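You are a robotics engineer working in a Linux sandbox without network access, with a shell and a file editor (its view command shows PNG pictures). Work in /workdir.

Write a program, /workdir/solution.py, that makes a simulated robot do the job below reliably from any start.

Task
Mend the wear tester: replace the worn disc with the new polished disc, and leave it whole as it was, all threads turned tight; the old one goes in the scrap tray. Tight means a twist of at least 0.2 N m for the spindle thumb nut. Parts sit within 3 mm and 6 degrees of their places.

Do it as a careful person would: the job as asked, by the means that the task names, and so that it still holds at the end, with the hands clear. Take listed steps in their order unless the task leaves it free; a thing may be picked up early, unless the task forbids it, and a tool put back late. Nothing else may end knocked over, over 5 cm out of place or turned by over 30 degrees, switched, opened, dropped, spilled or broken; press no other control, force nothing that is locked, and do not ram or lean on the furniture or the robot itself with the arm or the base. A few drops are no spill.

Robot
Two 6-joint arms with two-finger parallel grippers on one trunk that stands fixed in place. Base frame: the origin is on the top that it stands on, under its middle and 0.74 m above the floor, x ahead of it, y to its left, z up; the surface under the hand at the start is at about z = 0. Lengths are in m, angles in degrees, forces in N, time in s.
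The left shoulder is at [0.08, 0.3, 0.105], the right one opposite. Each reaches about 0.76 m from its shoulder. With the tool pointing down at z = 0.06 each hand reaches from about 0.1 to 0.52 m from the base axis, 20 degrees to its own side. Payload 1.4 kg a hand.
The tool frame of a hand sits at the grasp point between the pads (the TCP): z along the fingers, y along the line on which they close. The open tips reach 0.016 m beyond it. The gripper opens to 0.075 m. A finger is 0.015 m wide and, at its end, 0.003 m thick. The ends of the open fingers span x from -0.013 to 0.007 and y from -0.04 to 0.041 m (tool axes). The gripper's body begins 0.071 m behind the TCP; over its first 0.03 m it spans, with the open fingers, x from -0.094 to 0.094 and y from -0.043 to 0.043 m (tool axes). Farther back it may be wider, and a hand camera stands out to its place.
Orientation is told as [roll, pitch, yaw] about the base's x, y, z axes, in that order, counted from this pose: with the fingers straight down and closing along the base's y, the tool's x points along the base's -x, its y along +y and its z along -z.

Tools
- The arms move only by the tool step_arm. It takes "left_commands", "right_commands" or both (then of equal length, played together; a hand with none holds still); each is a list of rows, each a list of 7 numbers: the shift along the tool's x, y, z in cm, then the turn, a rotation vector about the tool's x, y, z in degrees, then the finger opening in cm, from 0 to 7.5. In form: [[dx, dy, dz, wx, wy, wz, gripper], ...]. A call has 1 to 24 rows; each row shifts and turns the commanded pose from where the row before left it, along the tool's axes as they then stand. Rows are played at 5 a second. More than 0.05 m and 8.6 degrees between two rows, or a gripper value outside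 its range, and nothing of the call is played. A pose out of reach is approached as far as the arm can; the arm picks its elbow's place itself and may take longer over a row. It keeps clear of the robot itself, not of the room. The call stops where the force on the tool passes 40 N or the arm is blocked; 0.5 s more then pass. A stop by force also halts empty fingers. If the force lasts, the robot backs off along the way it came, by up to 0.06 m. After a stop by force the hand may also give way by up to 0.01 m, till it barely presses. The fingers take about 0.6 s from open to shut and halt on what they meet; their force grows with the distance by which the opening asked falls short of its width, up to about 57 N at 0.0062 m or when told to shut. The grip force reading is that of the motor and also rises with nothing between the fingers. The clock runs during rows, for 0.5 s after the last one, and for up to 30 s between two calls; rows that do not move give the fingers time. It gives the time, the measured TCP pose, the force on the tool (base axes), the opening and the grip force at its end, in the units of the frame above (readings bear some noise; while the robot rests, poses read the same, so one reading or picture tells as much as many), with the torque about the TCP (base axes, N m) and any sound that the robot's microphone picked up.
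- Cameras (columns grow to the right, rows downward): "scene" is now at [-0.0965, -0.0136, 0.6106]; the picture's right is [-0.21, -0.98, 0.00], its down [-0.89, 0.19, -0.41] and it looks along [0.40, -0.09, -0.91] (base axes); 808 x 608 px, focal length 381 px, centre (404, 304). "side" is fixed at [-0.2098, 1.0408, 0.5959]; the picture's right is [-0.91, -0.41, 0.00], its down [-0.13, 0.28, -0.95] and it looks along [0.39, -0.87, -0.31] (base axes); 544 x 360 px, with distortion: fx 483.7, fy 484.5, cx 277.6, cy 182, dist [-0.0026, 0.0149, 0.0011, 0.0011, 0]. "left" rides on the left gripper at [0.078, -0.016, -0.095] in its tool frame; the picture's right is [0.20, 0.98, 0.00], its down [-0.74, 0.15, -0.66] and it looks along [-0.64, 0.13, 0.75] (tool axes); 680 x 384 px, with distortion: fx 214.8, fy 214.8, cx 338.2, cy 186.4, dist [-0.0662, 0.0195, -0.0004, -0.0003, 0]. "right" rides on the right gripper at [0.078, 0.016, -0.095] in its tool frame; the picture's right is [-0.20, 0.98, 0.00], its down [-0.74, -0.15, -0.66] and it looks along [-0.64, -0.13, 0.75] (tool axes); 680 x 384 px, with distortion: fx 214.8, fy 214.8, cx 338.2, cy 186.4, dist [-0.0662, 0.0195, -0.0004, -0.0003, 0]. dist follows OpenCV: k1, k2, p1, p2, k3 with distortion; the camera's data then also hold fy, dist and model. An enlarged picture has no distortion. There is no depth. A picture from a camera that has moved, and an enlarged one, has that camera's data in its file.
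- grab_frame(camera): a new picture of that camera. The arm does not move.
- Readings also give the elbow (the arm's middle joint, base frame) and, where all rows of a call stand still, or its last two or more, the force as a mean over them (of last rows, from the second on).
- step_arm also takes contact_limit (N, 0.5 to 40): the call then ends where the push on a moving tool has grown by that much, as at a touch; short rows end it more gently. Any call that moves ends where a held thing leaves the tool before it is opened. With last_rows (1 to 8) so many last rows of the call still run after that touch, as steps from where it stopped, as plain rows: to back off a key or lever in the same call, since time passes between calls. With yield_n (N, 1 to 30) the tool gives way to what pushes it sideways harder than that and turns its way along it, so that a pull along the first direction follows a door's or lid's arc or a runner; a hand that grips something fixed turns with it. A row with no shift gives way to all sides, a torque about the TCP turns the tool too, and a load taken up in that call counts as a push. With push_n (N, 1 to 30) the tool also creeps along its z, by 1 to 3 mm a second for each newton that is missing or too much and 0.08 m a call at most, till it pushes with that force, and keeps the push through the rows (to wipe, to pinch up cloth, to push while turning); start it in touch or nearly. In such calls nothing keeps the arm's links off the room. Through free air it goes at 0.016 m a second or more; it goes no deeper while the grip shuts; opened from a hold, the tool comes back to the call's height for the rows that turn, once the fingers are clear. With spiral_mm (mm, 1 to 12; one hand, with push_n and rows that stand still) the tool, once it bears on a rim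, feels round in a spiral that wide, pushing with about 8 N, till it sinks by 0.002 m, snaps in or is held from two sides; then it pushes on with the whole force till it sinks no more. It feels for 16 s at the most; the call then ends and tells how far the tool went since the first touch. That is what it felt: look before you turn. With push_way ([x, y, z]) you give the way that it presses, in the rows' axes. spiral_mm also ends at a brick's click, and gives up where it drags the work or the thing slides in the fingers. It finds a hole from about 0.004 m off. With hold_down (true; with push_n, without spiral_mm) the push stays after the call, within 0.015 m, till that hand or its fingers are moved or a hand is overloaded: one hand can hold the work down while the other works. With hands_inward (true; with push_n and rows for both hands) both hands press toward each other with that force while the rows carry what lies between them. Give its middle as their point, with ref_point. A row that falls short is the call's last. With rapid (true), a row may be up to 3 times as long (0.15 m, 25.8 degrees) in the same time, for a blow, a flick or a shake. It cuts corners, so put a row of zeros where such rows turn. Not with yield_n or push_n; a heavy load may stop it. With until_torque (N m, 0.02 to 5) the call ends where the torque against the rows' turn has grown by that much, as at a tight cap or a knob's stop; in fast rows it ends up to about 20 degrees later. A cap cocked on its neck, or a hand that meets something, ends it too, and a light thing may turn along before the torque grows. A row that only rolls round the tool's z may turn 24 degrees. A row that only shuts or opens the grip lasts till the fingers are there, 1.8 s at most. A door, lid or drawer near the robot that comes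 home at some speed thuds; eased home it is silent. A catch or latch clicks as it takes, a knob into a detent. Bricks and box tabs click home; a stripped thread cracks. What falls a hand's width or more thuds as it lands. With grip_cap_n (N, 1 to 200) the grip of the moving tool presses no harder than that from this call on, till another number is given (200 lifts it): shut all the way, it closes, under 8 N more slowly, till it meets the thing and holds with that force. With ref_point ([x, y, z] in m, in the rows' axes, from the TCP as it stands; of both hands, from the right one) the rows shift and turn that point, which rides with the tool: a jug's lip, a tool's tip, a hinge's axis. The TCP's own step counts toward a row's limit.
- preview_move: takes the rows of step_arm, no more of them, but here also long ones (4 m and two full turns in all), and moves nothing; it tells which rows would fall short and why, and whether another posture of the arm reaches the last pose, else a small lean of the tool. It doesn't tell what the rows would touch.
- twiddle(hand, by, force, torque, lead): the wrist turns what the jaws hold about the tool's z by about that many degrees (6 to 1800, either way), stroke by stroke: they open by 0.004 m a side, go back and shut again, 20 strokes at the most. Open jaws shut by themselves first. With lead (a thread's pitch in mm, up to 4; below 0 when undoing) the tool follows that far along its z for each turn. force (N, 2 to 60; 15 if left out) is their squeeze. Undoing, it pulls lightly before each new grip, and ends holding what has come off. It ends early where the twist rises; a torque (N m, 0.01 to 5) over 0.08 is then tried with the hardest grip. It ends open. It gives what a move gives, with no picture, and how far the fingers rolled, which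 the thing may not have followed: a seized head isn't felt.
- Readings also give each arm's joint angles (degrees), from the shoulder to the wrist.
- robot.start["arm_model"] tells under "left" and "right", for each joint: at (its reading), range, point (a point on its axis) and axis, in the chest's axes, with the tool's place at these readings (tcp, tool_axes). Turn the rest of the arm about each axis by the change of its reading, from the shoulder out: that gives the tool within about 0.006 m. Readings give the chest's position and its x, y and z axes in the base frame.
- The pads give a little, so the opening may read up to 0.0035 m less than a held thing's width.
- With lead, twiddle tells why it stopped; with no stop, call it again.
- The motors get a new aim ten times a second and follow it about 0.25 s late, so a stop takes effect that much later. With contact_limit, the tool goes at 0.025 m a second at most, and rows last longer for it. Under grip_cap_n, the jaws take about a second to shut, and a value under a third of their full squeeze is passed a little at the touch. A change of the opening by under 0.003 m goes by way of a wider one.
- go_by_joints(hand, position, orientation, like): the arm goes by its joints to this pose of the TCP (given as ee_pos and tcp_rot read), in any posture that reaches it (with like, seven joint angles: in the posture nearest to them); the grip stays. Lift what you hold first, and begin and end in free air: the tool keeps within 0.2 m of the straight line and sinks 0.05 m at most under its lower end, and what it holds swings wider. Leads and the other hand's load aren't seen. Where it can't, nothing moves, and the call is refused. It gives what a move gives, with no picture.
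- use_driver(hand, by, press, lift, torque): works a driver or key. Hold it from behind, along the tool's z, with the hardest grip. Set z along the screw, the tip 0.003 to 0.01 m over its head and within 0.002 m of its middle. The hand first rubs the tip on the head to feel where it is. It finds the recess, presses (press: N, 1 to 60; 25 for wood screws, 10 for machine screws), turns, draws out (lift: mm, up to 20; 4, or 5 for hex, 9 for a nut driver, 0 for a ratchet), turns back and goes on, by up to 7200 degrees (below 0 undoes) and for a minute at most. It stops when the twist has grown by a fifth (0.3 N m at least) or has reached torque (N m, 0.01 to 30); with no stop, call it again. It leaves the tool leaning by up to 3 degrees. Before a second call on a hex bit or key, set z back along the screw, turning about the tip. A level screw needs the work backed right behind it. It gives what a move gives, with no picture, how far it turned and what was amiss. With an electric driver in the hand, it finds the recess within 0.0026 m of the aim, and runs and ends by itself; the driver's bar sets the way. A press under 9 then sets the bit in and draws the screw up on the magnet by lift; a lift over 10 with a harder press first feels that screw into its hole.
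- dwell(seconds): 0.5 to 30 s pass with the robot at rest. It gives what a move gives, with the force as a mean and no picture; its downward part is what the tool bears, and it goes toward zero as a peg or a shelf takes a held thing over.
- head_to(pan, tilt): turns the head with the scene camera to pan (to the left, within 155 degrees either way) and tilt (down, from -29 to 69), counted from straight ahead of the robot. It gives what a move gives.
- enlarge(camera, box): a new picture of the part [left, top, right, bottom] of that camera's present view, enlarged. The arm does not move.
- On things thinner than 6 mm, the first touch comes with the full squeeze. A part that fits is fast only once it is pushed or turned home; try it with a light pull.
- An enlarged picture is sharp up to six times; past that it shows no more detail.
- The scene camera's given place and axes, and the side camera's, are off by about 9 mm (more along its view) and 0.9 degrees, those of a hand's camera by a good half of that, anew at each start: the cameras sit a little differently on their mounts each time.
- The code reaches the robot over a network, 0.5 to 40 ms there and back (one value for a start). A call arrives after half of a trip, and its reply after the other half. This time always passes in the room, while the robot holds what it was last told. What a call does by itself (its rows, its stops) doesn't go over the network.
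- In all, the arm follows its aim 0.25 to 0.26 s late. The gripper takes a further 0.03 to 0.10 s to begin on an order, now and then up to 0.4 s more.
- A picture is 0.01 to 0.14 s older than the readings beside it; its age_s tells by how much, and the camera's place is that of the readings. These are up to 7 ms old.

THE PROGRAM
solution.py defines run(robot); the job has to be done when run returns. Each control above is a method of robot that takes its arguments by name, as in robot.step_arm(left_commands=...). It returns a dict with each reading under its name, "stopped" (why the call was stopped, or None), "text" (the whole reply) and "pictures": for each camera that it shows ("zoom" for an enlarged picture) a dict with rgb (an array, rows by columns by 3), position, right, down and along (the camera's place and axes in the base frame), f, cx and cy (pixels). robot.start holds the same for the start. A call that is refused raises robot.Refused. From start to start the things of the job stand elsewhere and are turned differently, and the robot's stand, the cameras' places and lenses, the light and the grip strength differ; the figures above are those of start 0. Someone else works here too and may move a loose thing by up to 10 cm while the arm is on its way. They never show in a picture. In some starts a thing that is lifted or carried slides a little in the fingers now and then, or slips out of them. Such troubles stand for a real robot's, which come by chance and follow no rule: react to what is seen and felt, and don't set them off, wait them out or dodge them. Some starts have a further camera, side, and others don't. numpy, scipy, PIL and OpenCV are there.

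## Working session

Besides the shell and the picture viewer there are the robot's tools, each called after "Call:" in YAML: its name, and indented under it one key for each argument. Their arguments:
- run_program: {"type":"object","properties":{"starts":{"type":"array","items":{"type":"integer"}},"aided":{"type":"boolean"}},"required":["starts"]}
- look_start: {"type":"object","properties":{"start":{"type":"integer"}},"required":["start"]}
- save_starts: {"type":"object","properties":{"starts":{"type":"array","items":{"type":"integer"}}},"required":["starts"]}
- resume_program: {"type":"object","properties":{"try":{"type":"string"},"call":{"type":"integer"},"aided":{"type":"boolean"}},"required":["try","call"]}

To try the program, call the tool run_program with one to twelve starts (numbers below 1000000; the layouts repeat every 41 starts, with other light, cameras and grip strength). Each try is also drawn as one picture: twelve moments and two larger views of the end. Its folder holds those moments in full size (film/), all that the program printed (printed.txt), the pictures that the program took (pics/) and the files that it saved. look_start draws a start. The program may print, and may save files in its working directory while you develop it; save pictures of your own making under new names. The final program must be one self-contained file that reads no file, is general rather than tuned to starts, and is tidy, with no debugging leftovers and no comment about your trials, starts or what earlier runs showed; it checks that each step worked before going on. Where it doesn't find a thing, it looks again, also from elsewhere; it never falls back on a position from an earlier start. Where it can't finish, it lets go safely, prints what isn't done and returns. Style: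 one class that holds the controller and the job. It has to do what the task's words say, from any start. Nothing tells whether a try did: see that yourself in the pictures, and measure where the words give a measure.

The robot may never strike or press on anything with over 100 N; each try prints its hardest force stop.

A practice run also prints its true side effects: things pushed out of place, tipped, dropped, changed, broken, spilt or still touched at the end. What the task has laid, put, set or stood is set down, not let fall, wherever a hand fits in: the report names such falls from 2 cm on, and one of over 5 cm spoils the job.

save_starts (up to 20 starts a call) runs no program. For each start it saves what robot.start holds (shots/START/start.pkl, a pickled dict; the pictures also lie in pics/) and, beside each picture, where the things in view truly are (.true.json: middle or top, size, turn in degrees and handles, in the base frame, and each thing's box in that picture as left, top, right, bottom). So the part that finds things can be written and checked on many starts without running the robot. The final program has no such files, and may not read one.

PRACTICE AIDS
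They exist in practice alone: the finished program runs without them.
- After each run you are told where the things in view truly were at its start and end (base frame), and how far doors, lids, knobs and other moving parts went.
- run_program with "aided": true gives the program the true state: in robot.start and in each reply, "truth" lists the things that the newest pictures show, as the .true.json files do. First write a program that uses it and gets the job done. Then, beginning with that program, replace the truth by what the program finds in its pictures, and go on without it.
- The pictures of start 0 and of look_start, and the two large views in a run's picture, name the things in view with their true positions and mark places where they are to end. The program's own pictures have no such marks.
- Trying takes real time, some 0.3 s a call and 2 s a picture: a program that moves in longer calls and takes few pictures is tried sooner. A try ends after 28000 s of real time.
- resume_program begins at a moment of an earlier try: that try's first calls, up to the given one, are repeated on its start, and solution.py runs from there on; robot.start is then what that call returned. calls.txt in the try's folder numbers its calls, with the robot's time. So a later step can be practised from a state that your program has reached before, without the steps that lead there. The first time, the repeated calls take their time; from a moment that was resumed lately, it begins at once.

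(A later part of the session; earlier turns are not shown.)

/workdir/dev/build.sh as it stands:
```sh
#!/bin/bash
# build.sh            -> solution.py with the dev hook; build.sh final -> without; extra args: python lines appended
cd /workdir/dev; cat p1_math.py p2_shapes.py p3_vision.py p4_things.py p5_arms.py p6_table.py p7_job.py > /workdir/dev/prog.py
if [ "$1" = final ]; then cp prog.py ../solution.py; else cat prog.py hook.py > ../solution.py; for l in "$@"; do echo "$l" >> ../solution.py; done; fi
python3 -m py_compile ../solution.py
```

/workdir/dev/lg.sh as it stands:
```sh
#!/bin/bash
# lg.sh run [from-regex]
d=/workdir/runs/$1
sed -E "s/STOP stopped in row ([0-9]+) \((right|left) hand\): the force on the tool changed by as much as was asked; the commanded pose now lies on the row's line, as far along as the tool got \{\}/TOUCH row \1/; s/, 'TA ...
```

Call:
run_program:
  starts: [1,15,3,8,16,17,18,19,7,23,12]
  aided: true

```text
start 1: the program ran to its end; ended at 584 s after 326 calls; force stops 0; side effects: none; picture: runs/022_start1/film.png
truly, at the start (base frame, m): wear tester base middle [0.325, -0.092, 0.055], turned -45.0 degrees; polished disc middle [0.428, -0.313, 0.02], turned -25.0 degrees; clamp washer middle [0.322, -0.081, 0.07], turned -45.0 degrees; pin bridge middle [0.327, -0.087, 0.105], turned -45.0 degrees; wear pin middle [0.338, -0.098, 0.117], turned -45.0 degrees; pin weight middle [0.338, -0.098, 0.148], turned -45.0 degrees; spindle thumb nut middle [0.322, -0.081, 0.081], turned -45.0 degrees; worn disc middle [0.322, -0.081, 0.062], turned -45.0 degrees; scrap tray floor top [0.227, 0.103, 0.004], turned -35.0 degrees; disc stand middle [0.428, -0.313, 0.012], turned -25.0 degrees; scrap tray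 middle [0.227, 0.103, 0.014], turned -35.0 degrees; leaflet middle [0.665, -0.106, 0.133], turned -45.0 degrees
truly, at the end (base frame, m): wear tester base middle [0.325, -0.092, 0.055], turned -45.0 degrees; polished disc middle [0.428, -0.313, 0.02], turned -25.0 degrees; clamp washer middle [0.322, -0.081, 0.07], turned -45.0 degrees; pin bridge middle [0.327, -0.086, 0.106], turned -45.0 degrees; wear pin middle [0.339, -0.097, 0.117], turned -27.0 degrees; pin weight middle [0.343, -0.096, 0.148], turned -8.0 degrees; spindle thumb nut middle [0.322, -0.081, 0.081], turned -45.0 degrees; worn disc middle [0.322, -0.081, 0.062], turned -45.0 degrees; scrap tray floor top [0.227, 0.103, 0.004], turned -35.0 degrees; disc stand middle [0.428, -0.313, 0.012], turned -25.0 degrees; scrap tray middle [0.227, 0.103, 0.014], turned -35.0 degrees
truly, parts that move: label printer lid turns from 0 (shut) to 100 (open) degrees: -0 at the start, -0 to -0 on the way, -0 at the end
Setback: the weight slipped out of the fingers
Setback: the weight is nowhere to be seen
Setback: the weight is nowhere to be seen
Setback: the weight is nowhere to be seen
Setback: the weight is nowhere to be seen
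Setback: the weight is nowhere to be seen
Setback: the weight is nowhere to be seen
Setback: the weight is nowhere to be seen
Not done: weight to table; bridge to table; nut to table; washer to table; worn disc to tray; new disc to tester; washer to tester; nut to tester; bridge to tester; weight to pin
calls 326 t 584.2 cpu 267

start 15: the program ran to its end; ended at 547 s after 319 calls; force stops 0; side effects: wear nut is still touched; picture: runs/022_start15/film.png
truly, at the start (base frame, m): wear tester base middle [0.304, -0.08, 0.055], turned -103.0 degrees; polished disc middle [0.208, -0.339, 0.02], turned -81.0 degrees; clamp washer middle [0.311, -0.071, 0.07], turned -103.0 degrees; pin bridge middle [0.309, -0.079, 0.105], turned -103.0 degrees; wear pin middle [0.306, -0.094, 0.117], turned -103.0 degrees; pin weight middle [0.306, -0.094, 0.148], turned -103.0 degrees; spindle thumb nut middle [0.311, -0.071, 0.081], turned -103.0 degrees; worn disc middle [0.311, -0.071, 0.062], turned -103.0 degrees; scrap tray floor top [0.262, 0.149, 0.004], turned -80.0 degrees; disc stand middle [0.208, -0.339, 0.012], turned -81.0 degrees; leaflet middle [0.461, -0.429, 0.133], turned -91.0 degrees; scrap tray middle [0.262, 0.149, 0.014], turned -80.0 degrees
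truly, at the end (base frame, m): wear tester base middle [0.304, -0.08, 0.055], turned -103.0 degrees; polished disc middle [0.208, -0.339, 0.02], turned -81.0 degrees; clamp washer middle [0.311, -0.071, 0.07], turned -103.0 degrees; pin bridge middle [0.162, -0.646, 0.012], turned 111.0 degrees; wear pin middle [0.158, -0.629, 0.051], turned 111.0 degrees; pin weight middle [0.035, -0.583, 0.012], turned 135.0 degrees; spindle thumb nut middle [0.226, -0.4, 0.219], turned 59.0 degrees; worn disc middle [0.311, -0.071, 0.062], turned -103.0 degrees; scrap tray floor top [0.262, 0.149, 0.004], turned -80.0 degrees; scrap tray middle [0.262, 0.149, 0.014], turned -80.0 degrees; disc stand middle [0.208, -0.339, 0.012], turned -81.0 degrees; leaflet middle [0.461, -0.429, 0.133], turned -91.0 degrees
Setback: the nut slipped out of the fingers
Setback: the nut is not where it was
Setback: the nut is not where it was
Setback: the right arm was stopped on its way
Setback: the right arm was stopped on its way
Setback: the right arm was stopped on its way
Setback: the right arm was stopped on its way
Setback: the right arm was stopped on its way
Not done: nut to table; washer to table; worn disc to tray; new disc to tester; washer to tester; nut to tester; bridge to tester; weight to pin
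Setback: the right arm was stopped on its way
Setback: the right arm was stopped on its way
Setback: the right arm was stopped on its way
Setback: the right arm was stopped on its way
Setback: the right arm was stopped on its way
Setback: the right arm was stopped on its way
Setback: the right arm was stopped on its way
Setback: the right arm was stopped on its way
The hands could not be taken clear.
calls 319 t 547.0 cpu 140

start 3: the program ran to its end; ended at 282 s after 193 calls; force stops 0; side effects: none; picture: runs/022_start3/film.png
truly, at the start (base frame, m): wear tester base middle [0.342, -0.115, 0.055], turned -88.0 degrees; polished disc middle [0.528, -0.203, 0.02], turned -61.0 degrees; clamp washer middle [0.347, -0.105, 0.07], turned -88.0 degrees; pin bridge middle [0.347, -0.113, 0.105], turned -88.0 degrees; wear pin middle [0.348, -0.128, 0.117], turned -88.0 degrees; pin weight middle [0.348, -0.128, 0.148], turned -88.0 degrees; spindle thumb nut middle [0.347, -0.105, 0.081], turned -88.0 degrees; worn disc middle [0.347, -0.105, 0.062], turned -88.0 degrees; scrap tray floor top [0.27, 0.113, 0.004], turned -50.0 degrees; disc stand middle [0.528, -0.203, 0.012], turned -61.0 degrees; scrap tray middle [0.27, 0.113, 0.014], turned -50.0 degrees; leaflet middle [0.597, -0.02, 0.133], turned -44.0 degrees
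truly, at the end (base frame, m): wear tester base middle [0.342, -0.115, 0.055], turned -88.0 degrees; polished disc middle [0.528, -0.203, 0.02], turned -61.0 degrees; clamp washer middle [0.347, -0.105, 0.07], turned -88.0 degrees; pin bridge middle [0.264, -0.145, 0.014], turned -87.0 degrees; wear pin middle [0.217, -0.168, 0.011], turned -74.0 degrees; pin weight middle [0.319, -0.33, 0.012], turned -126.0 degrees; spindle thumb nut middle [0.196, -0.107, 0.008], turned 8.0 degrees; worn disc middle [0.347, -0.105, 0.062], turned -88.0 degrees; scrap tray floor top [0.27, 0.113, 0.004], turned -50.0 degrees; scrap tray middle [0.27, 0.113, 0.014], turned -50.0 degrees; disc stand middle [0.528, -0.203, 0.012], turned -61.0 degrees; leaflet middle [0.597, -0.02, 0.133], turned -44.0 degrees
Setback: the weight slipped out of the fingers
Setback: the bridge slipped out of the fingers
Setback: the bridge is nowhere to be seen
calls 193 t 282.5 cpu 50

start 8: the program ran to its end; ended at 240 s after 159 calls; force stops 0; side effects: none; picture: runs/022_start8/film.png
truly, at the start (base frame, m): wear tester base middle [0.326, -0.107, 0.055], turned -114.0 degrees; polished disc middle [0.271, -0.33, 0.02], turned -120.0 degrees; clamp washer middle [0.334, -0.1, 0.07], turned -114.0 degrees; pin bridge middle [0.331, -0.107, 0.105], turned -114.0 degrees; wear pin middle [0.325, -0.121, 0.117], turned -114.0 degrees; pin weight middle [0.325, -0.121, 0.148], turned -114.0 degrees; spindle thumb nut middle [0.334, -0.1, 0.081], turned -114.0 degrees; worn disc middle [0.334, -0.1, 0.062], turned -114.0 degrees; scrap tray floor top [0.291, 0.121, 0.004], turned -96.0 degrees; leaflet middle [0.56, -0.327, 0.133], turned -86.0 degrees; disc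 stand middle [0.271, -0.33, 0.012], turned -120.0 degrees; scrap tray middle [0.291, 0.121, 0.014], turned -96.0 degrees
truly, at the end (base frame, m): wear tester base middle [0.326, -0.107, 0.055], turned -114.0 degrees; polished disc middle [0.271, -0.33, 0.02], turned -120.0 degrees; clamp washer middle [0.334, -0.1, 0.07], turned -114.0 degrees; pin bridge middle [0.055, -0.587, 0.012], turned 90.0 degrees; wear pin middle [0.057, -0.573, 0.051], turned 82.0 degrees; pin weight middle [0.385, -0.403, 0.012], turned -165.0 degrees; spindle thumb nut middle [0.169, -0.123, 0.008], turned 13.0 degrees; worn disc middle [0.334, -0.1, 0.062], turned -114.0 degrees; scrap tray floor top [0.291, 0.121, 0.004], turned -96.0 degrees; disc stand middle [0.271, -0.33, 0.012], turned -120.0 degrees; scrap tray middle [0.291, 0.121, 0.014], turned -96.0 degrees; leaflet middle [0.56, -0.327, 0.133], turned -86.0 degrees
Setback: the bridge slipped out of the fingers
calls 159 t 240.3 cpu 21

start 16: the program ran to its end; ended at 340 s after 211 calls; force stops 0; side effects: none; picture: runs/022_start16/film.png
truly, at the start (base frame, m): wear tester base middle [0.245, 0.009, 0.055], turned -78.0 degrees; polished disc middle [0.331, -0.237, 0.02], turned -98.0 degrees; clamp washer middle [0.248, 0.019, 0.07], turned -78.0 degrees; pin bridge middle [0.25, 0.012, 0.105], turned -78.0 degrees; wear pin middle [0.253, -0.003, 0.117], turned -78.0 degrees; pin weight middle [0.253, -0.003, 0.148], turned -78.0 degrees; spindle thumb nut middle [0.248, 0.019, 0.081], turned -78.0 degrees; worn disc middle [0.248, 0.019, 0.062], turned -78.0 degrees; scrap tray floor top [0.426, 0.126, 0.004], turned -71.0 degrees; disc stand middle [0.331, -0.237, 0.012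], turned -98.0 degrees; leaflet middle [0.53, -0.209, 0.133], turned -99.0 degrees; scrap tray middle [0.426, 0.126, 0.014], turned -71.0 degrees
truly, at the end (base frame, m): wear tester base middle [0.245, 0.009, 0.055], turned -78.0 degrees; polished disc middle [0.331, -0.237, 0.02], turned -98.0 degrees; clamp washer middle [0.257, -0.532, 0.004], turned -170.0 degrees; pin bridge middle [0.017, -0.549, 0.012], turned 79.0 degrees; wear pin middle [0.02, -0.535, 0.051], turned 79.0 degrees; pin weight middle [0.127, -0.549, 0.012], turned -168.0 degrees; spindle thumb nut middle [0.208, -0.184, 0.008], turned -66.0 degrees; worn disc middle [0.248, 0.019, 0.062], turned -78.0 degrees; scrap tray floor top [0.426, 0.126, 0.004], turned -71.0 degrees; scrap tray middle [0.426, 0.126, 0.014], turned -71.0 degrees; yellow exposure panel middle [0.236, -0.793, 0.068], turned -90.0 degrees; disc stand middle [0.331, -0.237, 0.012], turned -98.0 degrees; panel holder middle [0.272, -0.855, 0.012], turned -90.0 degrees; green exposure panel middle [0.236, -0.855, 0.068], turned -90.0 degrees; red exposure panel middle [0.308, -0.855, 0.068], turned -90.0 degrees; top ring middle [0.47, -0.838, 0.017], turned -90.0 degrees
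Setback: the weight slipped out of the fingers
Setback: the nut slipped out of the fingers
calls 211 t 340.4 cpu 44

start 17: the program ran to its end; ended at 471 s after 305 calls; force stops 0; side effects: none; picture: runs/022_start17/film.png
truly, at the start (base frame, m): wear tester base middle [0.217, -0.116, 0.055], turned -108.0 degrees; polished disc middle [0.222, -0.308, 0.02], turned -81.0 degrees; clamp washer middle [0.225, -0.108, 0.07], turned -108.0 degrees; pin bridge middle [0.222, -0.116, 0.105], turned -108.0 degrees; wear pin middle [0.217, -0.13, 0.117], turned -108.0 degrees; pin weight middle [0.217, -0.13, 0.148], turned -108.0 degrees; spindle thumb nut middle [0.225, -0.108, 0.081], turned -108.0 degrees; worn disc middle [0.225, -0.108, 0.062], turned -108.0 degrees; scrap tray floor top [0.394, 0.11, 0.004], turned -86.0 degrees; leaflet middle [0.542, -0.432, 0.133], turned -80.0 degrees; disc stand middle [0.222, -0.308, 0.012], turned -81.0 degrees; scrap tray middle [0.394, 0.11, 0.014], turned -86.0 degrees
truly, at the end (base frame, m): wear tester base middle [0.217, -0.116, 0.055], turned -108.0 degrees; polished disc middle [0.224, -0.108, 0.062], turned -79.0 degrees; clamp washer middle [0.224, -0.108, 0.07], turned -117.0 degrees; pin bridge middle [0.034, -0.541, 0.012], turned 79.0 degrees; wear pin middle [0.038, -0.524, 0.051], turned 80.0 degrees; pin weight middle [0.144, -0.538, 0.012], turned 115.0 degrees; spindle thumb nut middle [0.333, -0.379, 0.008], turned -96.0 degrees; worn disc middle [0.391, 0.111, 0.008], turned -56.0 degrees; scrap tray floor top [0.394, 0.11, 0.004], turned -86.0 degrees; scrap tray middle [0.394, 0.11, 0.014], turned -86.0 degrees; disc stand middle [0.22, -0.309, 0.012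], turned -81.0 degrees
Setback: the washer slipped out of the fingers
Setback: the worn disc slipped out of the fingers
Setback: the new disc slipped out of the fingers
calls 305 t 470.4 cpu 41

start 18: the program ran to its end; ended at 209 s after 142 calls; force stops 0; side effects: none; picture: runs/022_start18/film.png
truly, at the start (base frame, m): wear tester base middle [0.295, -0.121, 0.055], turned -72.0 degrees; polished disc middle [0.431, -0.314, 0.02], turned -24.0 degrees; clamp washer middle [0.297, -0.11, 0.07], turned -72.0 degrees; pin bridge middle [0.299, -0.118, 0.105], turned -72.0 degrees; wear pin middle [0.304, -0.132, 0.117], turned -72.0 degrees; pin weight middle [0.304, -0.132, 0.148], turned -72.0 degrees; spindle thumb nut middle [0.297, -0.11, 0.081], turned -72.0 degrees; worn disc middle [0.297, -0.11, 0.062], turned -72.0 degrees; scrap tray floor top [0.206, 0.102, 0.004], turned -53.0 degrees; disc stand middle [0.431, -0.314, 0.012], turned -24.0 degrees; scrap tray middle [0.206, 0.102, 0.014], turned -53.0 degrees; leaflet middle [0.665, -0.147, 0.133], turned -50.0 degrees
truly, at the end (base frame, m): wear tester base middle [0.295, -0.121, 0.055], turned -72.0 degrees; polished disc middle [0.431, -0.314, 0.02], turned -24.0 degrees; clamp washer middle [0.297, -0.11, 0.07], turned -72.0 degrees; pin bridge middle [0.203, -0.145, 0.022], turned -77.0 degrees; wear pin middle [0.163, -0.155, 0.01], turned -101.0 degrees; pin weight middle [0.294, -0.354, 0.012], turned -119.0 degrees; spindle thumb nut middle [0.362, -0.432, 0.008], turned -58.0 degrees; worn disc middle [0.297, -0.11, 0.062], turned -72.0 degrees; scrap tray floor top [0.206, 0.102, 0.004], turned -53.0 degrees; disc stand middle [0.431, -0.314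, 0.012], turned -24.0 degrees; scrap tray middle [0.206, 0.102, 0.014], turned -53.0 degrees; leaflet middle [0.665, -0.147, 0.133], turned -50.0 degrees
Setback: the bridge slipped out of the fingers
calls 142 t 208.9 cpu 20

start 19: the program ran to its end; ended at 233 s after 147 calls; force stops 0; side effects: none; picture: runs/022_start19/film.png
truly, at the start (base frame, m): wear tester base middle [0.293, -0.119, 0.055], turned -49.0 degrees; polished disc middle [0.363, -0.377, 0.02], turned -76.0 degrees; clamp washer middle [0.29, -0.109, 0.07], turned -49.0 degrees; pin bridge middle [0.295, -0.115, 0.105], turned -49.0 degrees; wear pin middle [0.305, -0.126, 0.117], turned -49.0 degrees; pin weight middle [0.305, -0.126, 0.148], turned -49.0 degrees; spindle thumb nut middle [0.29, -0.109, 0.081], turned -49.0 degrees; worn disc middle [0.29, -0.109, 0.062], turned -49.0 degrees; scrap tray floor top [0.471, 0.098, 0.004], turned -88.0 degrees; disc stand middle [0.363, -0.377, 0.012], turned -76.0 degrees; leaflet middle [0.562, -0.342, 0.133], turned -89.0 degrees; scrap tray middle [0.471, 0.098, 0.014], turned -88.0 degrees
truly, at the end (base frame, m): wear tester base middle [0.293, -0.119, 0.055], turned -49.0 degrees; polished disc middle [0.364, -0.379, 0.02], turned -76.0 degrees; clamp washer middle [0.29, -0.108, 0.07], turned -1.0 degrees; pin bridge middle [0.374, -0.286, 0.04], turned -56.0 degrees; wear pin middle [0.387, -0.299, 0.047], turned -57.0 degrees; pin weight middle [0.318, -0.267, 0.012], turned -66.0 degrees; spindle thumb nut middle [0.124, -0.566, 0.008], turned 91.0 degrees; worn disc middle [0.289, -0.108, 0.062], turned -49.0 degrees; scrap tray floor top [0.471, 0.098, 0.004], turned -88.0 degrees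; scrap tray middle [0.471, 0.098, 0.014], turned -88.0 degrees; disc stand middle [0.365, -0.379, 0.012], turned -77.0 degrees; purple exposure panel middle [0.308, -0.893, 0.068], turned -90.0 degrees; panel holder middle [0.272, -0.955, 0.012], turned -90.0 degrees
Setback: the weight slipped out of the fingers
Setback: the bridge slipped out of the fingers
calls 147 t 233.0 cpu 36

start 7: the program ran to its end; ended at 590 s after 385 calls; force stops 0; side effects: none; picture: runs/022_start7/film.png
truly, at the start (base frame, m): wear tester base middle [0.224, -0.007, 0.055], turned -149.0 degrees; polished disc middle [0.227, -0.289, 0.02], turned -113.0 degrees; clamp washer middle [0.235, -0.006, 0.07], turned -149.0 degrees; pin bridge middle [0.229, -0.01, 0.105], turned -149.0 degrees; wear pin middle [0.216, -0.018, 0.117], turned -149.0 degrees; pin weight middle [0.216, -0.018, 0.148], turned -149.0 degrees; spindle thumb nut middle [0.235, -0.006, 0.081], turned -149.0 degrees; worn disc middle [0.235, -0.006, 0.062], turned -149.0 degrees; scrap tray floor top [0.369, 0.221, 0.004], turned -103.0 degrees; scrap tray middle [0.369, 0.221, 0.014], turned -103.0 degrees; leaflet middle [0.54, -0.273, 0.133], turned -102.0 degrees; disc stand middle [0.227, -0.289, 0.012], turned -113.0 degrees
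truly, at the end (base frame, m): wear tester base middle [0.229, -0.005, 0.055], turned -146.0 degrees; polished disc middle [0.241, -0.003, 0.062], turned -107.0 degrees; clamp washer middle [0.24, -0.003, 0.07], turned -135.0 degrees; pin bridge middle [0.233, -0.007, 0.105], turned -146.0 degrees; wear pin middle [0.221, -0.016, 0.117], turned -147.0 degrees; pin weight middle [0.222, -0.018, 0.148], turned -146.0 degrees; spindle thumb nut middle [0.24, -0.003, 0.081], turned 6.0 degrees; worn disc middle [0.371, 0.221, 0.008], turned -103.0 degrees; scrap tray floor top [0.369, 0.221, 0.004], turned -103.0 degrees; scrap tray middle [0.369, 0.221, 0.014], turned -103.0 degrees; disc stand middle [0.226, -0.289, 0.012], turned -113.0 degrees; leaflet middle [0.54, -0.273, 0.133], turned -102.0 degrees
calls 385 t 590.2 cpu 52

start 23: the program ran to its end; ended at 593 s after 381 calls; force stops 0; side effects: none; picture: runs/022_start23/film.png
truly, at the start (base frame, m): wear tester base middle [0.357, -0.085, 0.055], turned -80.0 degrees; polished disc middle [0.211, -0.221, 0.02], turned -96.0 degrees; clamp washer middle [0.36, -0.074, 0.07], turned -80.0 degrees; pin bridge middle [0.362, -0.082, 0.105], turned -80.0 degrees; wear pin middle [0.364, -0.097, 0.117], turned -80.0 degrees; pin weight middle [0.364, -0.097, 0.148], turned -80.0 degrees; spindle thumb nut middle [0.36, -0.074, 0.081], turned -80.0 degrees; worn disc middle [0.36, -0.074, 0.062], turned -80.0 degrees; scrap tray floor top [0.321, 0.173, 0.004], turned -103.0 degrees; scrap tray middle [0.321, 0.173, 0.014], turned -103.0 degrees; leaflet middle [0.508, -0.436, 0.133], turned -89.0 degrees; disc stand middle [0.211, -0.221, 0.012], turned -96.0 degrees
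truly, at the end (base frame, m): wear tester base middle [0.357, -0.085, 0.055], turned -80.0 degrees; polished disc middle [0.36, -0.074, 0.062], turned -100.0 degrees; clamp washer middle [0.36, -0.074, 0.07], turned -81.0 degrees; pin bridge middle [0.362, -0.082, 0.105], turned -80.0 degrees; wear pin middle [0.365, -0.098, 0.117], turned -75.0 degrees; pin weight middle [0.366, -0.098, 0.148], turned -74.0 degrees; spindle thumb nut middle [0.36, -0.074, 0.081], turned 46.0 degrees; worn disc middle [0.324, 0.171, 0.008], turned -91.0 degrees; scrap tray floor top [0.32, 0.172, 0.004], turned -103.0 degrees; scrap tray middle [0.32, 0.172, 0.014], turned -103.0 degrees; disc stand middle [0.21, -0.221, 0.012], turned -96.0 degrees; leaflet middle [0.508, -0.436, 0.133], turned -89.0 degrees
calls 381 t 593.4 cpu 49

start 12: the program ran to its end; ended at 698 s after 448 calls; force stops 0; side effects: none; picture: runs/022_start12/film.png
truly, at the start (base frame, m): wear tester base middle [0.262, -0.04, 0.055], turned -97.0 degrees; polished disc middle [0.232, -0.324, 0.02], turned -116.0 degrees; clamp washer middle [0.268, -0.03, 0.07], turned -97.0 degrees; pin bridge middle [0.267, -0.038, 0.105], turned -97.0 degrees; wear pin middle [0.265, -0.053, 0.117], turned -97.0 degrees; pin weight middle [0.265, -0.053, 0.148], turned -97.0 degrees; spindle thumb nut middle [0.268, -0.03, 0.081], turned -97.0 degrees; worn disc middle [0.268, -0.03, 0.062], turned -97.0 degrees; scrap tray floor top [0.129, 0.166, 0.004], turned -88.0 degrees; disc stand middle [0.232, -0.324, 0.012], turned -116.0 degrees; leaflet middle [0.456, -0.402, 0.133], turned -89.0 degrees; scrap tray middle [0.129, 0.166, 0.014], turned -88.0 degrees
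truly, at the end (base frame, m): wear tester base middle [0.262, -0.04, 0.055], turned -97.0 degrees; polished disc middle [0.269, -0.03, 0.062], turned 2.0 degrees; clamp washer middle [0.269, -0.031, 0.07], turned -86.0 degrees; pin bridge middle [0.267, -0.039, 0.105], turned -97.0 degrees; wear pin middle [0.265, -0.054, 0.117], turned -94.0 degrees; pin weight middle [0.265, -0.054, 0.148], turned -104.0 degrees; spindle thumb nut middle [0.268, -0.03, 0.081], turned -11.0 degrees; worn disc middle [0.13, 0.166, 0.008], turned -158.0 degrees; scrap tray floor top [0.129, 0.166, 0.004], turned -88.0 degrees; disc stand middle [0.23, -0.324, 0.012], turned -116.0 degrees; leaflet middle [0.456, -0.402, 0.133], turned -89.0 degrees; scrap tray middle [0.129, 0.166, 0.014], turned -88.0 degrees
Setback: the left arm was stopped on its way
Setback: the left arm was stopped on its way
Setback: the left arm was stopped on its way
Setback: the left arm was stopped on its way
calls 448 t 698.1 cpu 70
```

```bash
cd /workdir/dev; W=200 ./lg.sh 022_start1 'TEST DROP' | head -40; echo; W=260 ./lg.sh 022_start15 'TEST DROP' | grep -v 'fit[0-9]* look_at ' | head -90
```

```text
!! TEST DROP ('weight', 'table') #22
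!! #24 the weight slipped out of the fingers
!! back off #24
  #25 fingers 56 gap 55.7 force 0.1 F[-1.3, -0.8, -0.1]
  #28 fit17 identify ['weight'] d[-4.8 -14.1 -0.1|-4.4 -5.7 -0.0] share 0.61 n 57 tilt 7 z -3
  #28 fit20 identify ['weight'] d[-4.8 -14.3 -0.2|-2.9 19.2 -4.7] share 0.54 n 58 tilt 7 z 6
  #28 fit21 identify ['weight'] d[-5.0 -14.2 -0.1|-28.3 -4.3 -6.8] share 0.54 n 58 tilt 7 z 6
  identify 11 guesses cpu 1.4
  #28 examine weight table mid [ 0.458 -0.105  0.012] tilt 0 yaw -0 | truth [0.343, -0.096, 0.148] tilt 6 yaw -8.0
  #29 travel right [ 26 443 122 -15   0   0] cpu 0.1
  #30 fit39 identify ['weight'] d[11.7 26.0 3.4|3.0 4.1 -12.2] share 0.08 n 9 tilt 85 z -9
  #30 fit37 identify ['weight'] d[2.1 -0.6 0.2|1.9 -0.0 -0.9] share 0.03 n 3 tilt 88 z -12
  #30 fit28 identify ['weight'] d[0.0 0.0 0.0|0.0 0.0 0.0] share 0.00 n 0 tilt 0 z 0
  identify 12 guesses cpu 1.6
  #30 examined False weight table mid [ 0.458 -0.105  0.012] tilt 0 yaw -0 | truth [0.343, -0.096, 0.148] tilt 6 yaw -8.0
  #31 fit48 identify ['weight'] d[4.2 -20.6 0.9|-0.2 0.0 -21.4] share 0.24 n 30 tilt 90 z 1
  #31 fit49 identify ['weight'] d[-3.9 -17.2 0.3|0.3 -0.3 -51.0] share 0.18 n 30 tilt 90 z 0
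  #31 fit42 identify ['weight'] d[-2.9 13.3 -0.6|-5.7 -3.7 4.2] share 0.05 n 8 tilt 31 z -2
  identify 11 guesses cpu 1.9
  #32 fit59 identify ['weight'] d[8.3 -8.8 0.6|-21.5 2.6 -10.8] share 0.27 n 34 tilt 112 z -2
  #32 fit56 identify ['weight'] d[4.1 -20.2 0.8|-0.2 -2.0 -9.3] share 0.18 n 32 tilt 88 z 0
  #32 fit58 identify ['weight'] d[14.4 2.6 0.3|-2.0 1.2 -0.3] share 0.17 n 30 tilt 92 z -0
  identify 11 guesses cpu 1.9
  #34 travel right [-45 200 210 -20   0   0] cpu 0.1
  #36 fit62 identify ['weight'] d[-4.0 -11.8 -0.1|-4.3 -5.7 -0.0] share 0.60 n 56 tilt 7 z -3
  #36 fit65 identify ['weight'] d[-4.1 -12.0 -0.2|-2.9 19.2 -4.7] share 0.54 n 58 tilt 7 z 6
  #36 fit66 identify ['weight'] d[-4.3 -12.0 -0.1|-28.3 -4.2 -7.0] share 0.54 n 57 tilt 7 z 6
  identify 11 guesses cpu 1.4
  #36 examine weight table mid [ 0.458 -0.105  0.012] tilt 0 yaw -0 | truth [0.343, -0.096, 0.148] tilt 6 yaw -8.0
  #38 travel right [ 26 443 122 -15   0   0] cpu 0.1
  #39 fit82 identify ['weight'] d[1.8 -0.9 0.2|2.1 -0.0 -0.6] share 0.03 n 3 tilt 88 z -12
  #39 fit84 identify ['weight'] d[11.6 26.5 3.3|-1.7 -2.4 -16.7] share 0.03 n 4 tilt 93 z -9
  #39 fit73 identify ['weight'] d[0.0 0.0 0.0|0.0 0.0 0.0] share 0.00 n 0 tilt 0 z 0
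  identify 12 guesses cpu 1.7
  #39 examined False weight table mid [ 0.458 -0.105  0.012] tilt 0 yaw -0 | truth [0.343, -0.096, 0.148] tilt 6 yaw -8.0
  #40 fit85 identify ['weight'] d[-16.1 -13.2 -0.5|-1.5 -4.9 0.0] share 0.18 n 23 tilt 5 z -3
  #40 fit86 identify ['weight'] d[0.0 0.0 0.0|0.0 0.0 0.0] share 0.00 n 0 tilt 25 z 0
  #40 fit87 identify ['weight'] d[0.0 0.0 0.0|0.0 0.0 0.0] share 0.00 n 0 tilt 25 z 0
  identify 11 guesses cpu 2.0
  #42 fit96 identify ['weight'] d[-2.5 3.5 -4.4|-12.7 7.1 -0.6] share 0.58 n 65 tilt 15 z -10

!! TEST DROP ('nut', 'table') #139
!! #140 the nut slipped out of the fingers
!! back off #140
  #141 fingers 56 gap 56.3 force 0.1 F[-0.6, -1.6, -1.0]
  plan merit 8.5 right [ 40 347 102   0   0 -43]
  #144 travel right [ 40 347 147  -4   0 -43] cpu 0.1
  #146 fit43 look_at_part ['nut'] d[-0.8 -0.9 -0.7|0.2 -0.1 0.0] share 0.26 n 36
  #147 fit44 look_at_part ['nut'] d[-0.1 -0.5 -0.7|0.1 0.0 0.0] share 0.22 n 30
  #149 fit50 identify ['nut'] d[-2.4 1.1 0.3|1.9 20.2 -8.8] share 0.82 n 75 tilt 110 z 43
  #149 fit52 identify ['nut'] d[-1.4 -0.5 0.8|-29.1 24.1 -15.8] share 0.76 n 65 tilt 128 z 43
  #149 fit56 identify ['nut'] d[0.4 0.6 0.6|0.7 -1.0 -0.0] share 0.74 n 70 tilt 179 z 44
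  identify 22 guesses cpu 2.4
  #149 examine nut table mid [ 0.264 -0.08   0.059] tilt 110 yaw 170 | truth [0.254, -0.074, 0.052] tilt 180 yaw 109.0
  #150 travel right [ 47 300 129   0   0   0] cpu 0.0
  #152 fit83 identify ['nut'] d[1.6 -4.7 5.3|-2.7 -3.8 -3.3] share 0.66 n 57 tilt 151 z 51
  #152 fit80 identify ['nut'] d[5.1 -1.5 -2.1|-3.1 -2.3 0.0] share 0.70 n 61 tilt 176 z 48
  #152 fit71 identify ['nut'] d[4.4 -2.2 -4.6|18.1 5.7 -8.1] share 0.63 n 72 tilt 10 z 45
  identify 23 guesses cpu 3.1
  #152 examined True nut table mid [ 0.266 -0.084  0.057] tilt 151 yaw 178 | truth [0.254, -0.074, 0.052] tilt 180 yaw 109.0
  #152 found nut table mid [ 0.266 -0.084  0.057] tilt 151 yaw 178 | truth [0.254, -0.074, 0.052] tilt 180 yaw 109.0
== nut -> table #152 t=241.2
  plan merit 10.6 right [ 47 297  84   0   0   1]
  rescue merit 3.6 right [ 46 295  66 -27  13  76] w 27 tilt after 105 cpu 0.4
  #153 travel right [ 44 277 103 -27  13  78] cpu 0.0
!! #155 the nut is not where it was
!! back off #155
  #156 fingers 67 gap 67.1 force 0.1 F[0.0, -0.3, 0.2]
  #159 fit98 identify ['nut'] d[-2.5 1.1 0.8|2.0 21.0 -8.8] share 0.77 n 70 tilt 111 z 43
  #159 fit105 identify ['nut'] d[0.5 0.6 0.7|1.7 -25.3 -1.9] share 0.77 n 73 tilt 178 z 49
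  #159 fit106 identify ['nut'] d[0.4 0.7 0.8|24.8 -0.7 1.1] share 0.77 n 72 tilt 179 z 49
  identify 22 guesses cpu 2.5
  #159 examine nut table mid [ 0.267 -0.08   0.052] tilt 180 yaw -1 | truth [0.254, -0.074, 0.052] tilt 180 yaw 109.0
  #160 travel right [ 47 302 122   0   0   0] cpu 0.0
  #162 fit120 identify ['nut'] d[0.3 -5.0 6.5|-2.0 -2.7 -2.5] share 0.62 n 66 tilt 28 z 47
  #162 fit131 identify ['nut'] d[-0.9 -4.0 8.0|0.8 -5.9 1.0] share 0.62 n 53 tilt 149 z 46
  #162 fit116 identify ['nut'] d[2.2 -1.1 1.7|-1.4 -3.0 0.0] share 0.57 n 50 tilt 177 z 45
  identify 23 guesses cpu 2.6
  #162 examined True nut table mid [ 0.268 -0.085  0.055] tilt 28 yaw 179 | truth [0.254, -0.074, 0.052] tilt 180 yaw 109.0
  #162 found nut table mid [ 0.268 -0.085  0.055] tilt 28 yaw 179 | truth [0.254, -0.074, 0.052] tilt 180 yaw 109.0
== nut -> table #162 t=259.6
  plan merit 10.2 right [ 45 302  69   0   0 -37]
  rescue merit 10.9 right [ 47 297  66  -7 -21  -4] w 27 tilt after 0 cpu 0.5
  #163 travel right [ 49 293 102  -6 -22  -7] cpu 0.0
!! #165 the nut is not where it was
!! back off #165
  #166 fingers 67 gap 67.0 force 0.2 F[1.8, 1.5, 0.9]
  #169 fit152 identify ['nut'] d[8.3 -6.9 1.4|2.4 -1.6 0.0] share 0.73 n 68 tilt 177 z 45
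  #169 fit141 identify ['nut'] d[6.3 -6.3 0.8|1.9 -1.6 0.0] share 0.69 n 79 tilt 2 z 44
  #169 fit143 identify ['nut'] d[6.5 -6.5 0.6|22.2 -1.6 3.0] share 0.74 n 81 tilt 4 z 47
  identify 22 guesses cpu 2.5
  #169 examine nut table mid [ 0.27  -0.081  0.052] tilt 180 yaw 0 | truth [0.254, -0.074, 0.052] tilt 180 yaw 109.0
  #170 travel right [ 46 303 122   0   0   0] cpu 0.0
  #172 fit179 identify ['nut'] d[-3.2 -3.6 8.6|1.8 -6.4 2.3] share 0.67 n 57 tilt 149 z 47
  #172 fit168 identify ['nut'] d[-1.9 -2.4 4.1|8.4 5.2 10.5] share 0.63 n 55 tilt 22 z 45
  #172 fit169 identify ['nut'] d[-3.0 -3.2 6.8|-9.1 -11.0 -14.4] share 0.64 n 56 tilt 21 z 48
  identify 23 guesses cpu 2.5
  #172 examined True nut table mid [ 0.266 -0.084  0.057] tilt 149 yaw -179 | truth [0.254, -0.074, 0.052] tilt 180 yaw 109.0
  #172 found nut table mid [ 0.266 -0.084  0.057] tilt 149 yaw -179 | truth [0.254, -0.074, 0.052] tilt 180 yaw 109.0
== nut -> table #172 t=273.6
  plan merit 10.6 right [ 47 297  84   0   0   5]
  rescue merit 3.5 right [ 46 299  63  -2  13 -56] w 27 tilt after 102 cpu 0.3
  #173 travel right [ 44 297 108  -2  13 -54] cpu 0.0
  #176 descend z 84.6 calls 1 miss[-1.5 1.1 -1.2|0.2 0.5 0.3] trim[-0.4 1.3 0.6|0.1 -0.2 0.1] F[0.7, -0.1, 0.6]
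  #181 descend z 63.0 calls 3 miss[0.1 0.4 -3.3|-0.1 0.1 0.0] trim[-4.0 1.7 -3.9|0.0 0.3 0.5] F[4.0, 1.1, 5.2]
  #182 fingers 0 gap 26.6 force 56.5 F[1.6, -0.5, 4.2]
  #184 fit191 look_at_load ['nut'] d[0.4 0.6 0.8|-0.1 -0.5 -0.0] share 0.50 n 36
  #186 travel right [ 61 202  62 -21 -33 -55] cpu 0.0
  #187 descend z 34.2 calls 1 miss[0.6 -0.8 -0.2|0.1 0.2 0.3] trim[0.3 1.2 -1.2|-0.2 -0.8 0.2] F[-0.5, -0.6, 0.9]
  #190 touch high -1.9 off[0.9 0.8 -1.5|-0.2 -0.9 0.2]
  #191 fingers 47 gap 46.4 force 0.0 F[-1.1, 1.4, 2.9]
  #192 examine nut table mid [ 0.163 -0.122  0.013] tilt 90 yaw -90 | truth [0.151, -0.119, 0.008] tilt 180 yaw 104.0
  #193 travel right [ 60 206  83   0   0   0] cpu 0.3
  #194 fit204 identify ['nut'] d[9.1 -12.0 0.3|0.6 -1.4 0.0] share 0.83 n 74 tilt 178 z 5
  #194 fit193 identify ['nut'] d[9.2 -12.0 -3.9|0.7 -1.5 0.0] share 0.75 n 83 tilt 2 z 1
  #194 fit196 identify ['nut'] d[9.7 -11.8 -4.7|-0.2 20.6 -0.4] share 0.71 n 77 tilt 4 z 0
  identify 23 guesses cpu 3.0
  #194 examined True nut table mid [ 0.173 -0.134  0.008] tilt 180 yaw 0 | truth [0.151, -0.119, 0.008] tilt 180 yaw 104.0
  plan merit 10.4 right [ 56 202  36   0   0  34]
  rescue merit 4.2 right [ 55 198  18 -27  28  43] w 27 tilt after 104 cpu 0.5
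  #195 travel right [ 49 183  51 -23  31  50] cpu 0.5
  #197 descend z 35.2 calls 1 miss[3.1 0.4 2.2|-0.5 -0.5 0.2] trim[-3.4 0.8 -2.6|0.1 0.3 0.4] F[1.6, -0.8, 0.0]
  #200 descend z 17.9 calls 2 miss[0.1 -0.1 0.4|0.1 -0.1 0.0] trim[-1.3 1.0 -1.5|-0.6 -0.2 0.3] F[-0.1, -0.6, 0.5]
  #201 fingers 0 gap 25.6 force 57.0 F[0.7, -0.3, 1.2]
  #203 fit217 look_at_load ['nut'] d[-0.8 0.4 3.2|0.1 -1.1 -0.1] share 0.75 n 67
  #206 travel right [ -7 265  64   2  38 -87] cpu 1.2
  #207 descend z 36.1 calls 1 miss[0.1 -2.1 3.1|0.5 -0.1 -0.0] trim[1.1 6.1 -2.7|0.2 0.4 0.2] F[-0.7, 0.0, 0.7]
  #210 touch high 5.9 off[1.6 7.7 6.8|2.6 0.1 -0.9]
  #211 fingers 47 gap 46.8 force 0.2 F[-0.8, -0.6, -0.6]
  #212 examine nut table mid [ 0.326 -0.315  0.013] tilt 90 yaw 175 | truth [0.308, -0.323, 0.014] tilt 90 yaw 176.0
  #213 travel right [ -3 266  83   0   0   0] cpu 0.0
```

```bash
cd /workdir/dev; W=200 ./lg.sh 022_start1 | head -28 | tail -12; W=260 ./lg.sh 022_start15 '#213 travel' | grep -v 'fit[0-9]* look_at ' | head -60;  python3 sf.py 022_start15 50 -50 83 -83 204 -204 191 -191 -217
```

```text
  #9 fit12 calibrate [] d[-1.5 0.1 -3.8|-0.1 0.3 0.1] share 0.90 n 160
  #10 travel right [ 41 200 210 -20   0   0] cpu 0.1
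  #11 fit13 look_at ['worn disc'] d[17.7 -19.1 -21.5|-5.6 0.7 2.2] share 0.91 n 989
== weight -> table #12 t=11.4
  plan merit 10.4 right [ 38 333 156 -25  -1  -3]
  #13 travel right [ 38 333 208 -25  -1  -3] cpu 0.0
  #14 fit14 look_at ['worn disc'] d[-3.0 0.8 0.4|0.3 0.2 -0.2] share 0.87 n 508
  #15 descend z 178.5 calls 1 miss[-1.9 0.4 2.0|0.5 -0.3 -0.2] trim[0.8 0.5 -2.1|0.1 0.1 0.2] F[2.3, 2.2, 0.9]
  #16 fit15 look_at ['worn disc'] d[-0.9 -0.4 0.5|-0.1 0.1 0.2] share 0.78 n 551
  #17 descend z 156.5 calls 1 miss[-0.3 0.1 -0.1|-0.1 0.0 -0.1] trim[-1.1 0.8 -0.1|0.5 -0.2 0.0] F[0.5, 1.1, 0.6]
  #18 fingers 0 gap 47.0 force 54.1 F[1.0, -0.6, -0.2]
  #20 fit16 look_at_load ['weight'] d[0.5 0.3 -0.3|-0.2 -0.7 0.1] share 0.76 n 146
  #213 travel right [ -3 266  83   0   0   0] cpu 0.0
  #214 fit218 identify ['nut'] d[-1.9 -10.7 -6.6|-0.9 0.1 1.0] share 0.81 n 52 tilt 91 z -7
  #214 fit227 identify ['nut'] d[-2.1 -10.6 -6.3|-0.8 0.1 -4.6] share 0.79 n 49 tilt 91 z -6
  #214 fit238 identify ['nut'] d[-1.4 -7.8 -7.2|9.6 0.2 1.5] share 0.62 n 45 tilt 100 z -8
  identify 23 guesses cpu 2.0
  #214 examined True nut table mid [ 0.324 -0.326  0.013] tilt 90 yaw 176 | truth [0.308, -0.323, 0.014] tilt 90 yaw 176.0
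  plan merit 8.5 right [ -7 266  33   0   0 -77]
  rescue merit 4.6 right [ -5 263  21 -14 -19 -90] w 27 tilt after 90 cpu 0.3
  #215 travel right [ -1 253  64 -13 -20 -93] cpu 0.0
  #217 descend z 41.3 calls 1 miss[-3.0 1.4 0.8|0.1 0.2 -0.2] trim[0.3 0.3 -2.5|-0.4 0.3 0.4] F[-0.3, 0.6, 1.8]
  #221 descend z 21.1 calls 3 miss[-2.8 1.0 -0.6|0.1 0.2 0.1] trim[0.5 -0.3 -1.0|-0.2 0.2 0.1] F[1.0, -0.3, 0.6]
  #222 fingers 0 gap 25.7 force 57.2 F[1.5, 0.0, 1.0]
  #224 fit243 look_at_load ['nut'] d[0.1 0.1 2.5|-0.0 -2.2 -0.1] share 0.56 n 74
  #226 travel right [-35 261  63 -17   0   0] cpu 0.1
  #227 descend z 35.0 calls 1 miss[-0.4 1.4 -1.7|0.3 0.2 0.0] trim[2.1 0.2 1.3|-0.2 -0.4 0.5] F[0.5, 0.2, 0.7]
  #230 touch high 0.9 off[-0.0 -0.4 1.2|-0.3 -0.3 -0.0]
  #231 fingers 47 gap 46.8 force 0.0 F[-1.7, 0.7, 0.4]
  #232 examine nut table mid [ 0.277 -0.453  0.013] tilt 90 yaw -125 | truth [0.262, -0.453, 0.014] tilt 90 yaw -123.0
  #233 travel right [-35 265  83   0   0   0] cpu 0.0
  #234 fit255 identify ['nut'] d[1.7 4.2 6.4|-1.4 -2.1 -4.3] share 0.68 n 75 tilt 93 z 6
  #234 fit244 identify ['nut'] d[3.2 1.6 0.9|-0.6 -0.8 -3.1] share 0.56 n 61 tilt 91 z 1
  #234 fit266 identify ['nut'] d[-2.1 6.9 7.5|-1.9 -2.9 -5.1] share 0.60 n 50 tilt 87 z 7
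  identify 23 guesses cpu 2.2
  #234 examined True nut table mid [ 0.279 -0.448  0.013] tilt 90 yaw -124 | truth [0.262, -0.453, 0.014] tilt 90 yaw -123.0
  plan merit 10.3 right [-34 273  33   0   0 -40]
  rescue merit 5.9 right [-34 260  20 -19   0   0] w 27 tilt after 90 cpu 0.2
  #235 travel right [-34 244  65 -19   0   0] cpu 0.0
  #237 descend z 40.3 calls 1 miss[-0.8 -0.7 -0.2|-0.0 0.4 -0.0] trim[1.0 2.3 -0.9|-0.3 -0.2 0.3] F[-0.5, -1.1, 2.2]
  #240 descend z 19.5 calls 2 miss[-0.1 0.7 0.1|-0.1 0.1 -0.1] trim[0.5 2.8 -1.2|-0.2 0.1 0.6] F[-0.3, 0.1, 0.8]
  #241 fingers 0 gap 26.0 force 56.8 F[0.2, -1.2, 1.5]
  #243 fit269 look_at_load ['nut'] d[-1.5 0.1 3.3|-0.0 -0.6 -0.0] share 0.62 n 79
  #245 travel right [-35 258  61 -18   0   0] cpu 0.0
  #246 descend z 33.0 calls 1 miss[-1.1 2.7 -3.5|0.1 0.4 0.3] trim[2.2 -0.8 2.5|-0.4 -0.4 0.2] F[-0.5, 0.5, 3.0]
  #249 touch high -2.7 off[0.5 -1.8 -2.5|-0.1 -0.3 -0.1]
  #250 fingers 47 gap 46.9 force 0.1 F[-1.1, 0.0, -0.4]
  #251 examine nut table mid [ 0.278 -0.454  0.013] tilt 90 yaw 55 | truth [0.255, -0.467, 0.013] tilt 90 yaw -124.0
  #252 travel right [-35 267  83   0   0   0] cpu 0.0
  #253 fit270 identify ['nut'] d[-6.7 -7.5 7.6|-1.0 -1.4 0.5] share 0.71 n 78 tilt 92 z 7
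  #253 fit281 identify ['nut'] d[-6.7 -7.5 7.6|-0.9 -1.4 -4.6] share 0.71 n 78 tilt 92 z 7
  #253 fit292 identify ['nut'] d[-9.8 -6.0 6.4|-1.4 -2.1 -6.9] share 0.57 n 46 tilt 88 z 6
  identify 23 guesses cpu 2.3
  #253 examined True nut table mid [ 0.271 -0.461  0.013] tilt 90 yaw -125 | truth [0.255, -0.467, 0.013] tilt 90 yaw -124.0
  plan merit 10.4 right [-37 274  33   0   0 -37]
  rescue merit 6.0 right [-37 262  20  -9   0   3] w 27 tilt after 90 cpu 0.2
  #254 travel right [-38 254  67  -9   0   3] cpu 0.0
  #256 descend z 41.5 calls 1 miss[-0.8 -0.6 -0.5|0.3 0.2 -0.3] trim[1.7 2.7 -0.0|-0.3 -0.2 0.5] F[0.5, -0.2, 0.9]
  #259 descend z 19.8 calls 2 miss[-0.4 0.7 0.0|-0.0 0.0 -0.0] trim[0.9 2.9 -2.0|-0.0 0.4 0.1] F[1.0, 0.7, 1.1]
  #260 fingers 0 gap 25.4 force 57.0 F[0.7, -0.9, 0.9]
  #262 fit295 look_at_load ['nut'] d[-2.0 0.0 2.0|-0.0 0.0 -0.1] share 0.56 n 73
  #265 travel right [ 59 216  61  -8   5  30] cpu 0.5
  #266 descend z 33.0 calls 1 miss[-1.0 -1.7 3.0|0.1 0.0 -0.2] trim[0.1 1.4 -3.6|-0.3 0.3 0.5] F[-1.3, -2.6, -0.8]
  #268 touch high 1.4 off[1.1 0.9 1.6|-0.2 0.1 -0.0]
  #269 fingers 47 gap 46.2 force 0.0 F[1.3, 1.0, 2.9]
  #270 examine nut table mid [ 0.171 -0.109  0.013] tilt 90 yaw -180 | truth [0.15, -0.095, 0.013] tilt 90 yaw 1.0
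  #271 travel right [ 60 221  83   0   0   0] cpu 0.0
  #272 fit296 identify ['nut'] d[0.5 -1.2 6.4|2.5 0.0 0.6] share 0.77 n 82 tilt 92 z 6
  #272 fit316 identify ['nut'] d[0.5 -1.2 6.4|2.5 0.0 0.6] share 0.77 n 82 tilt 92 z 6
  #272 fit305 identify ['nut'] d[3.6 -2.4 -0.4|5.0 0.0 0.3] share 0.75 n 61 tilt 85 z -1
  identify 23 guesses cpu 2.4
  #272 examined True nut table mid [ 0.172 -0.11   0.013] tilt 90 yaw -179 | truth [0.15, -0.095, 0.013] tilt 90 yaw 1.0
```

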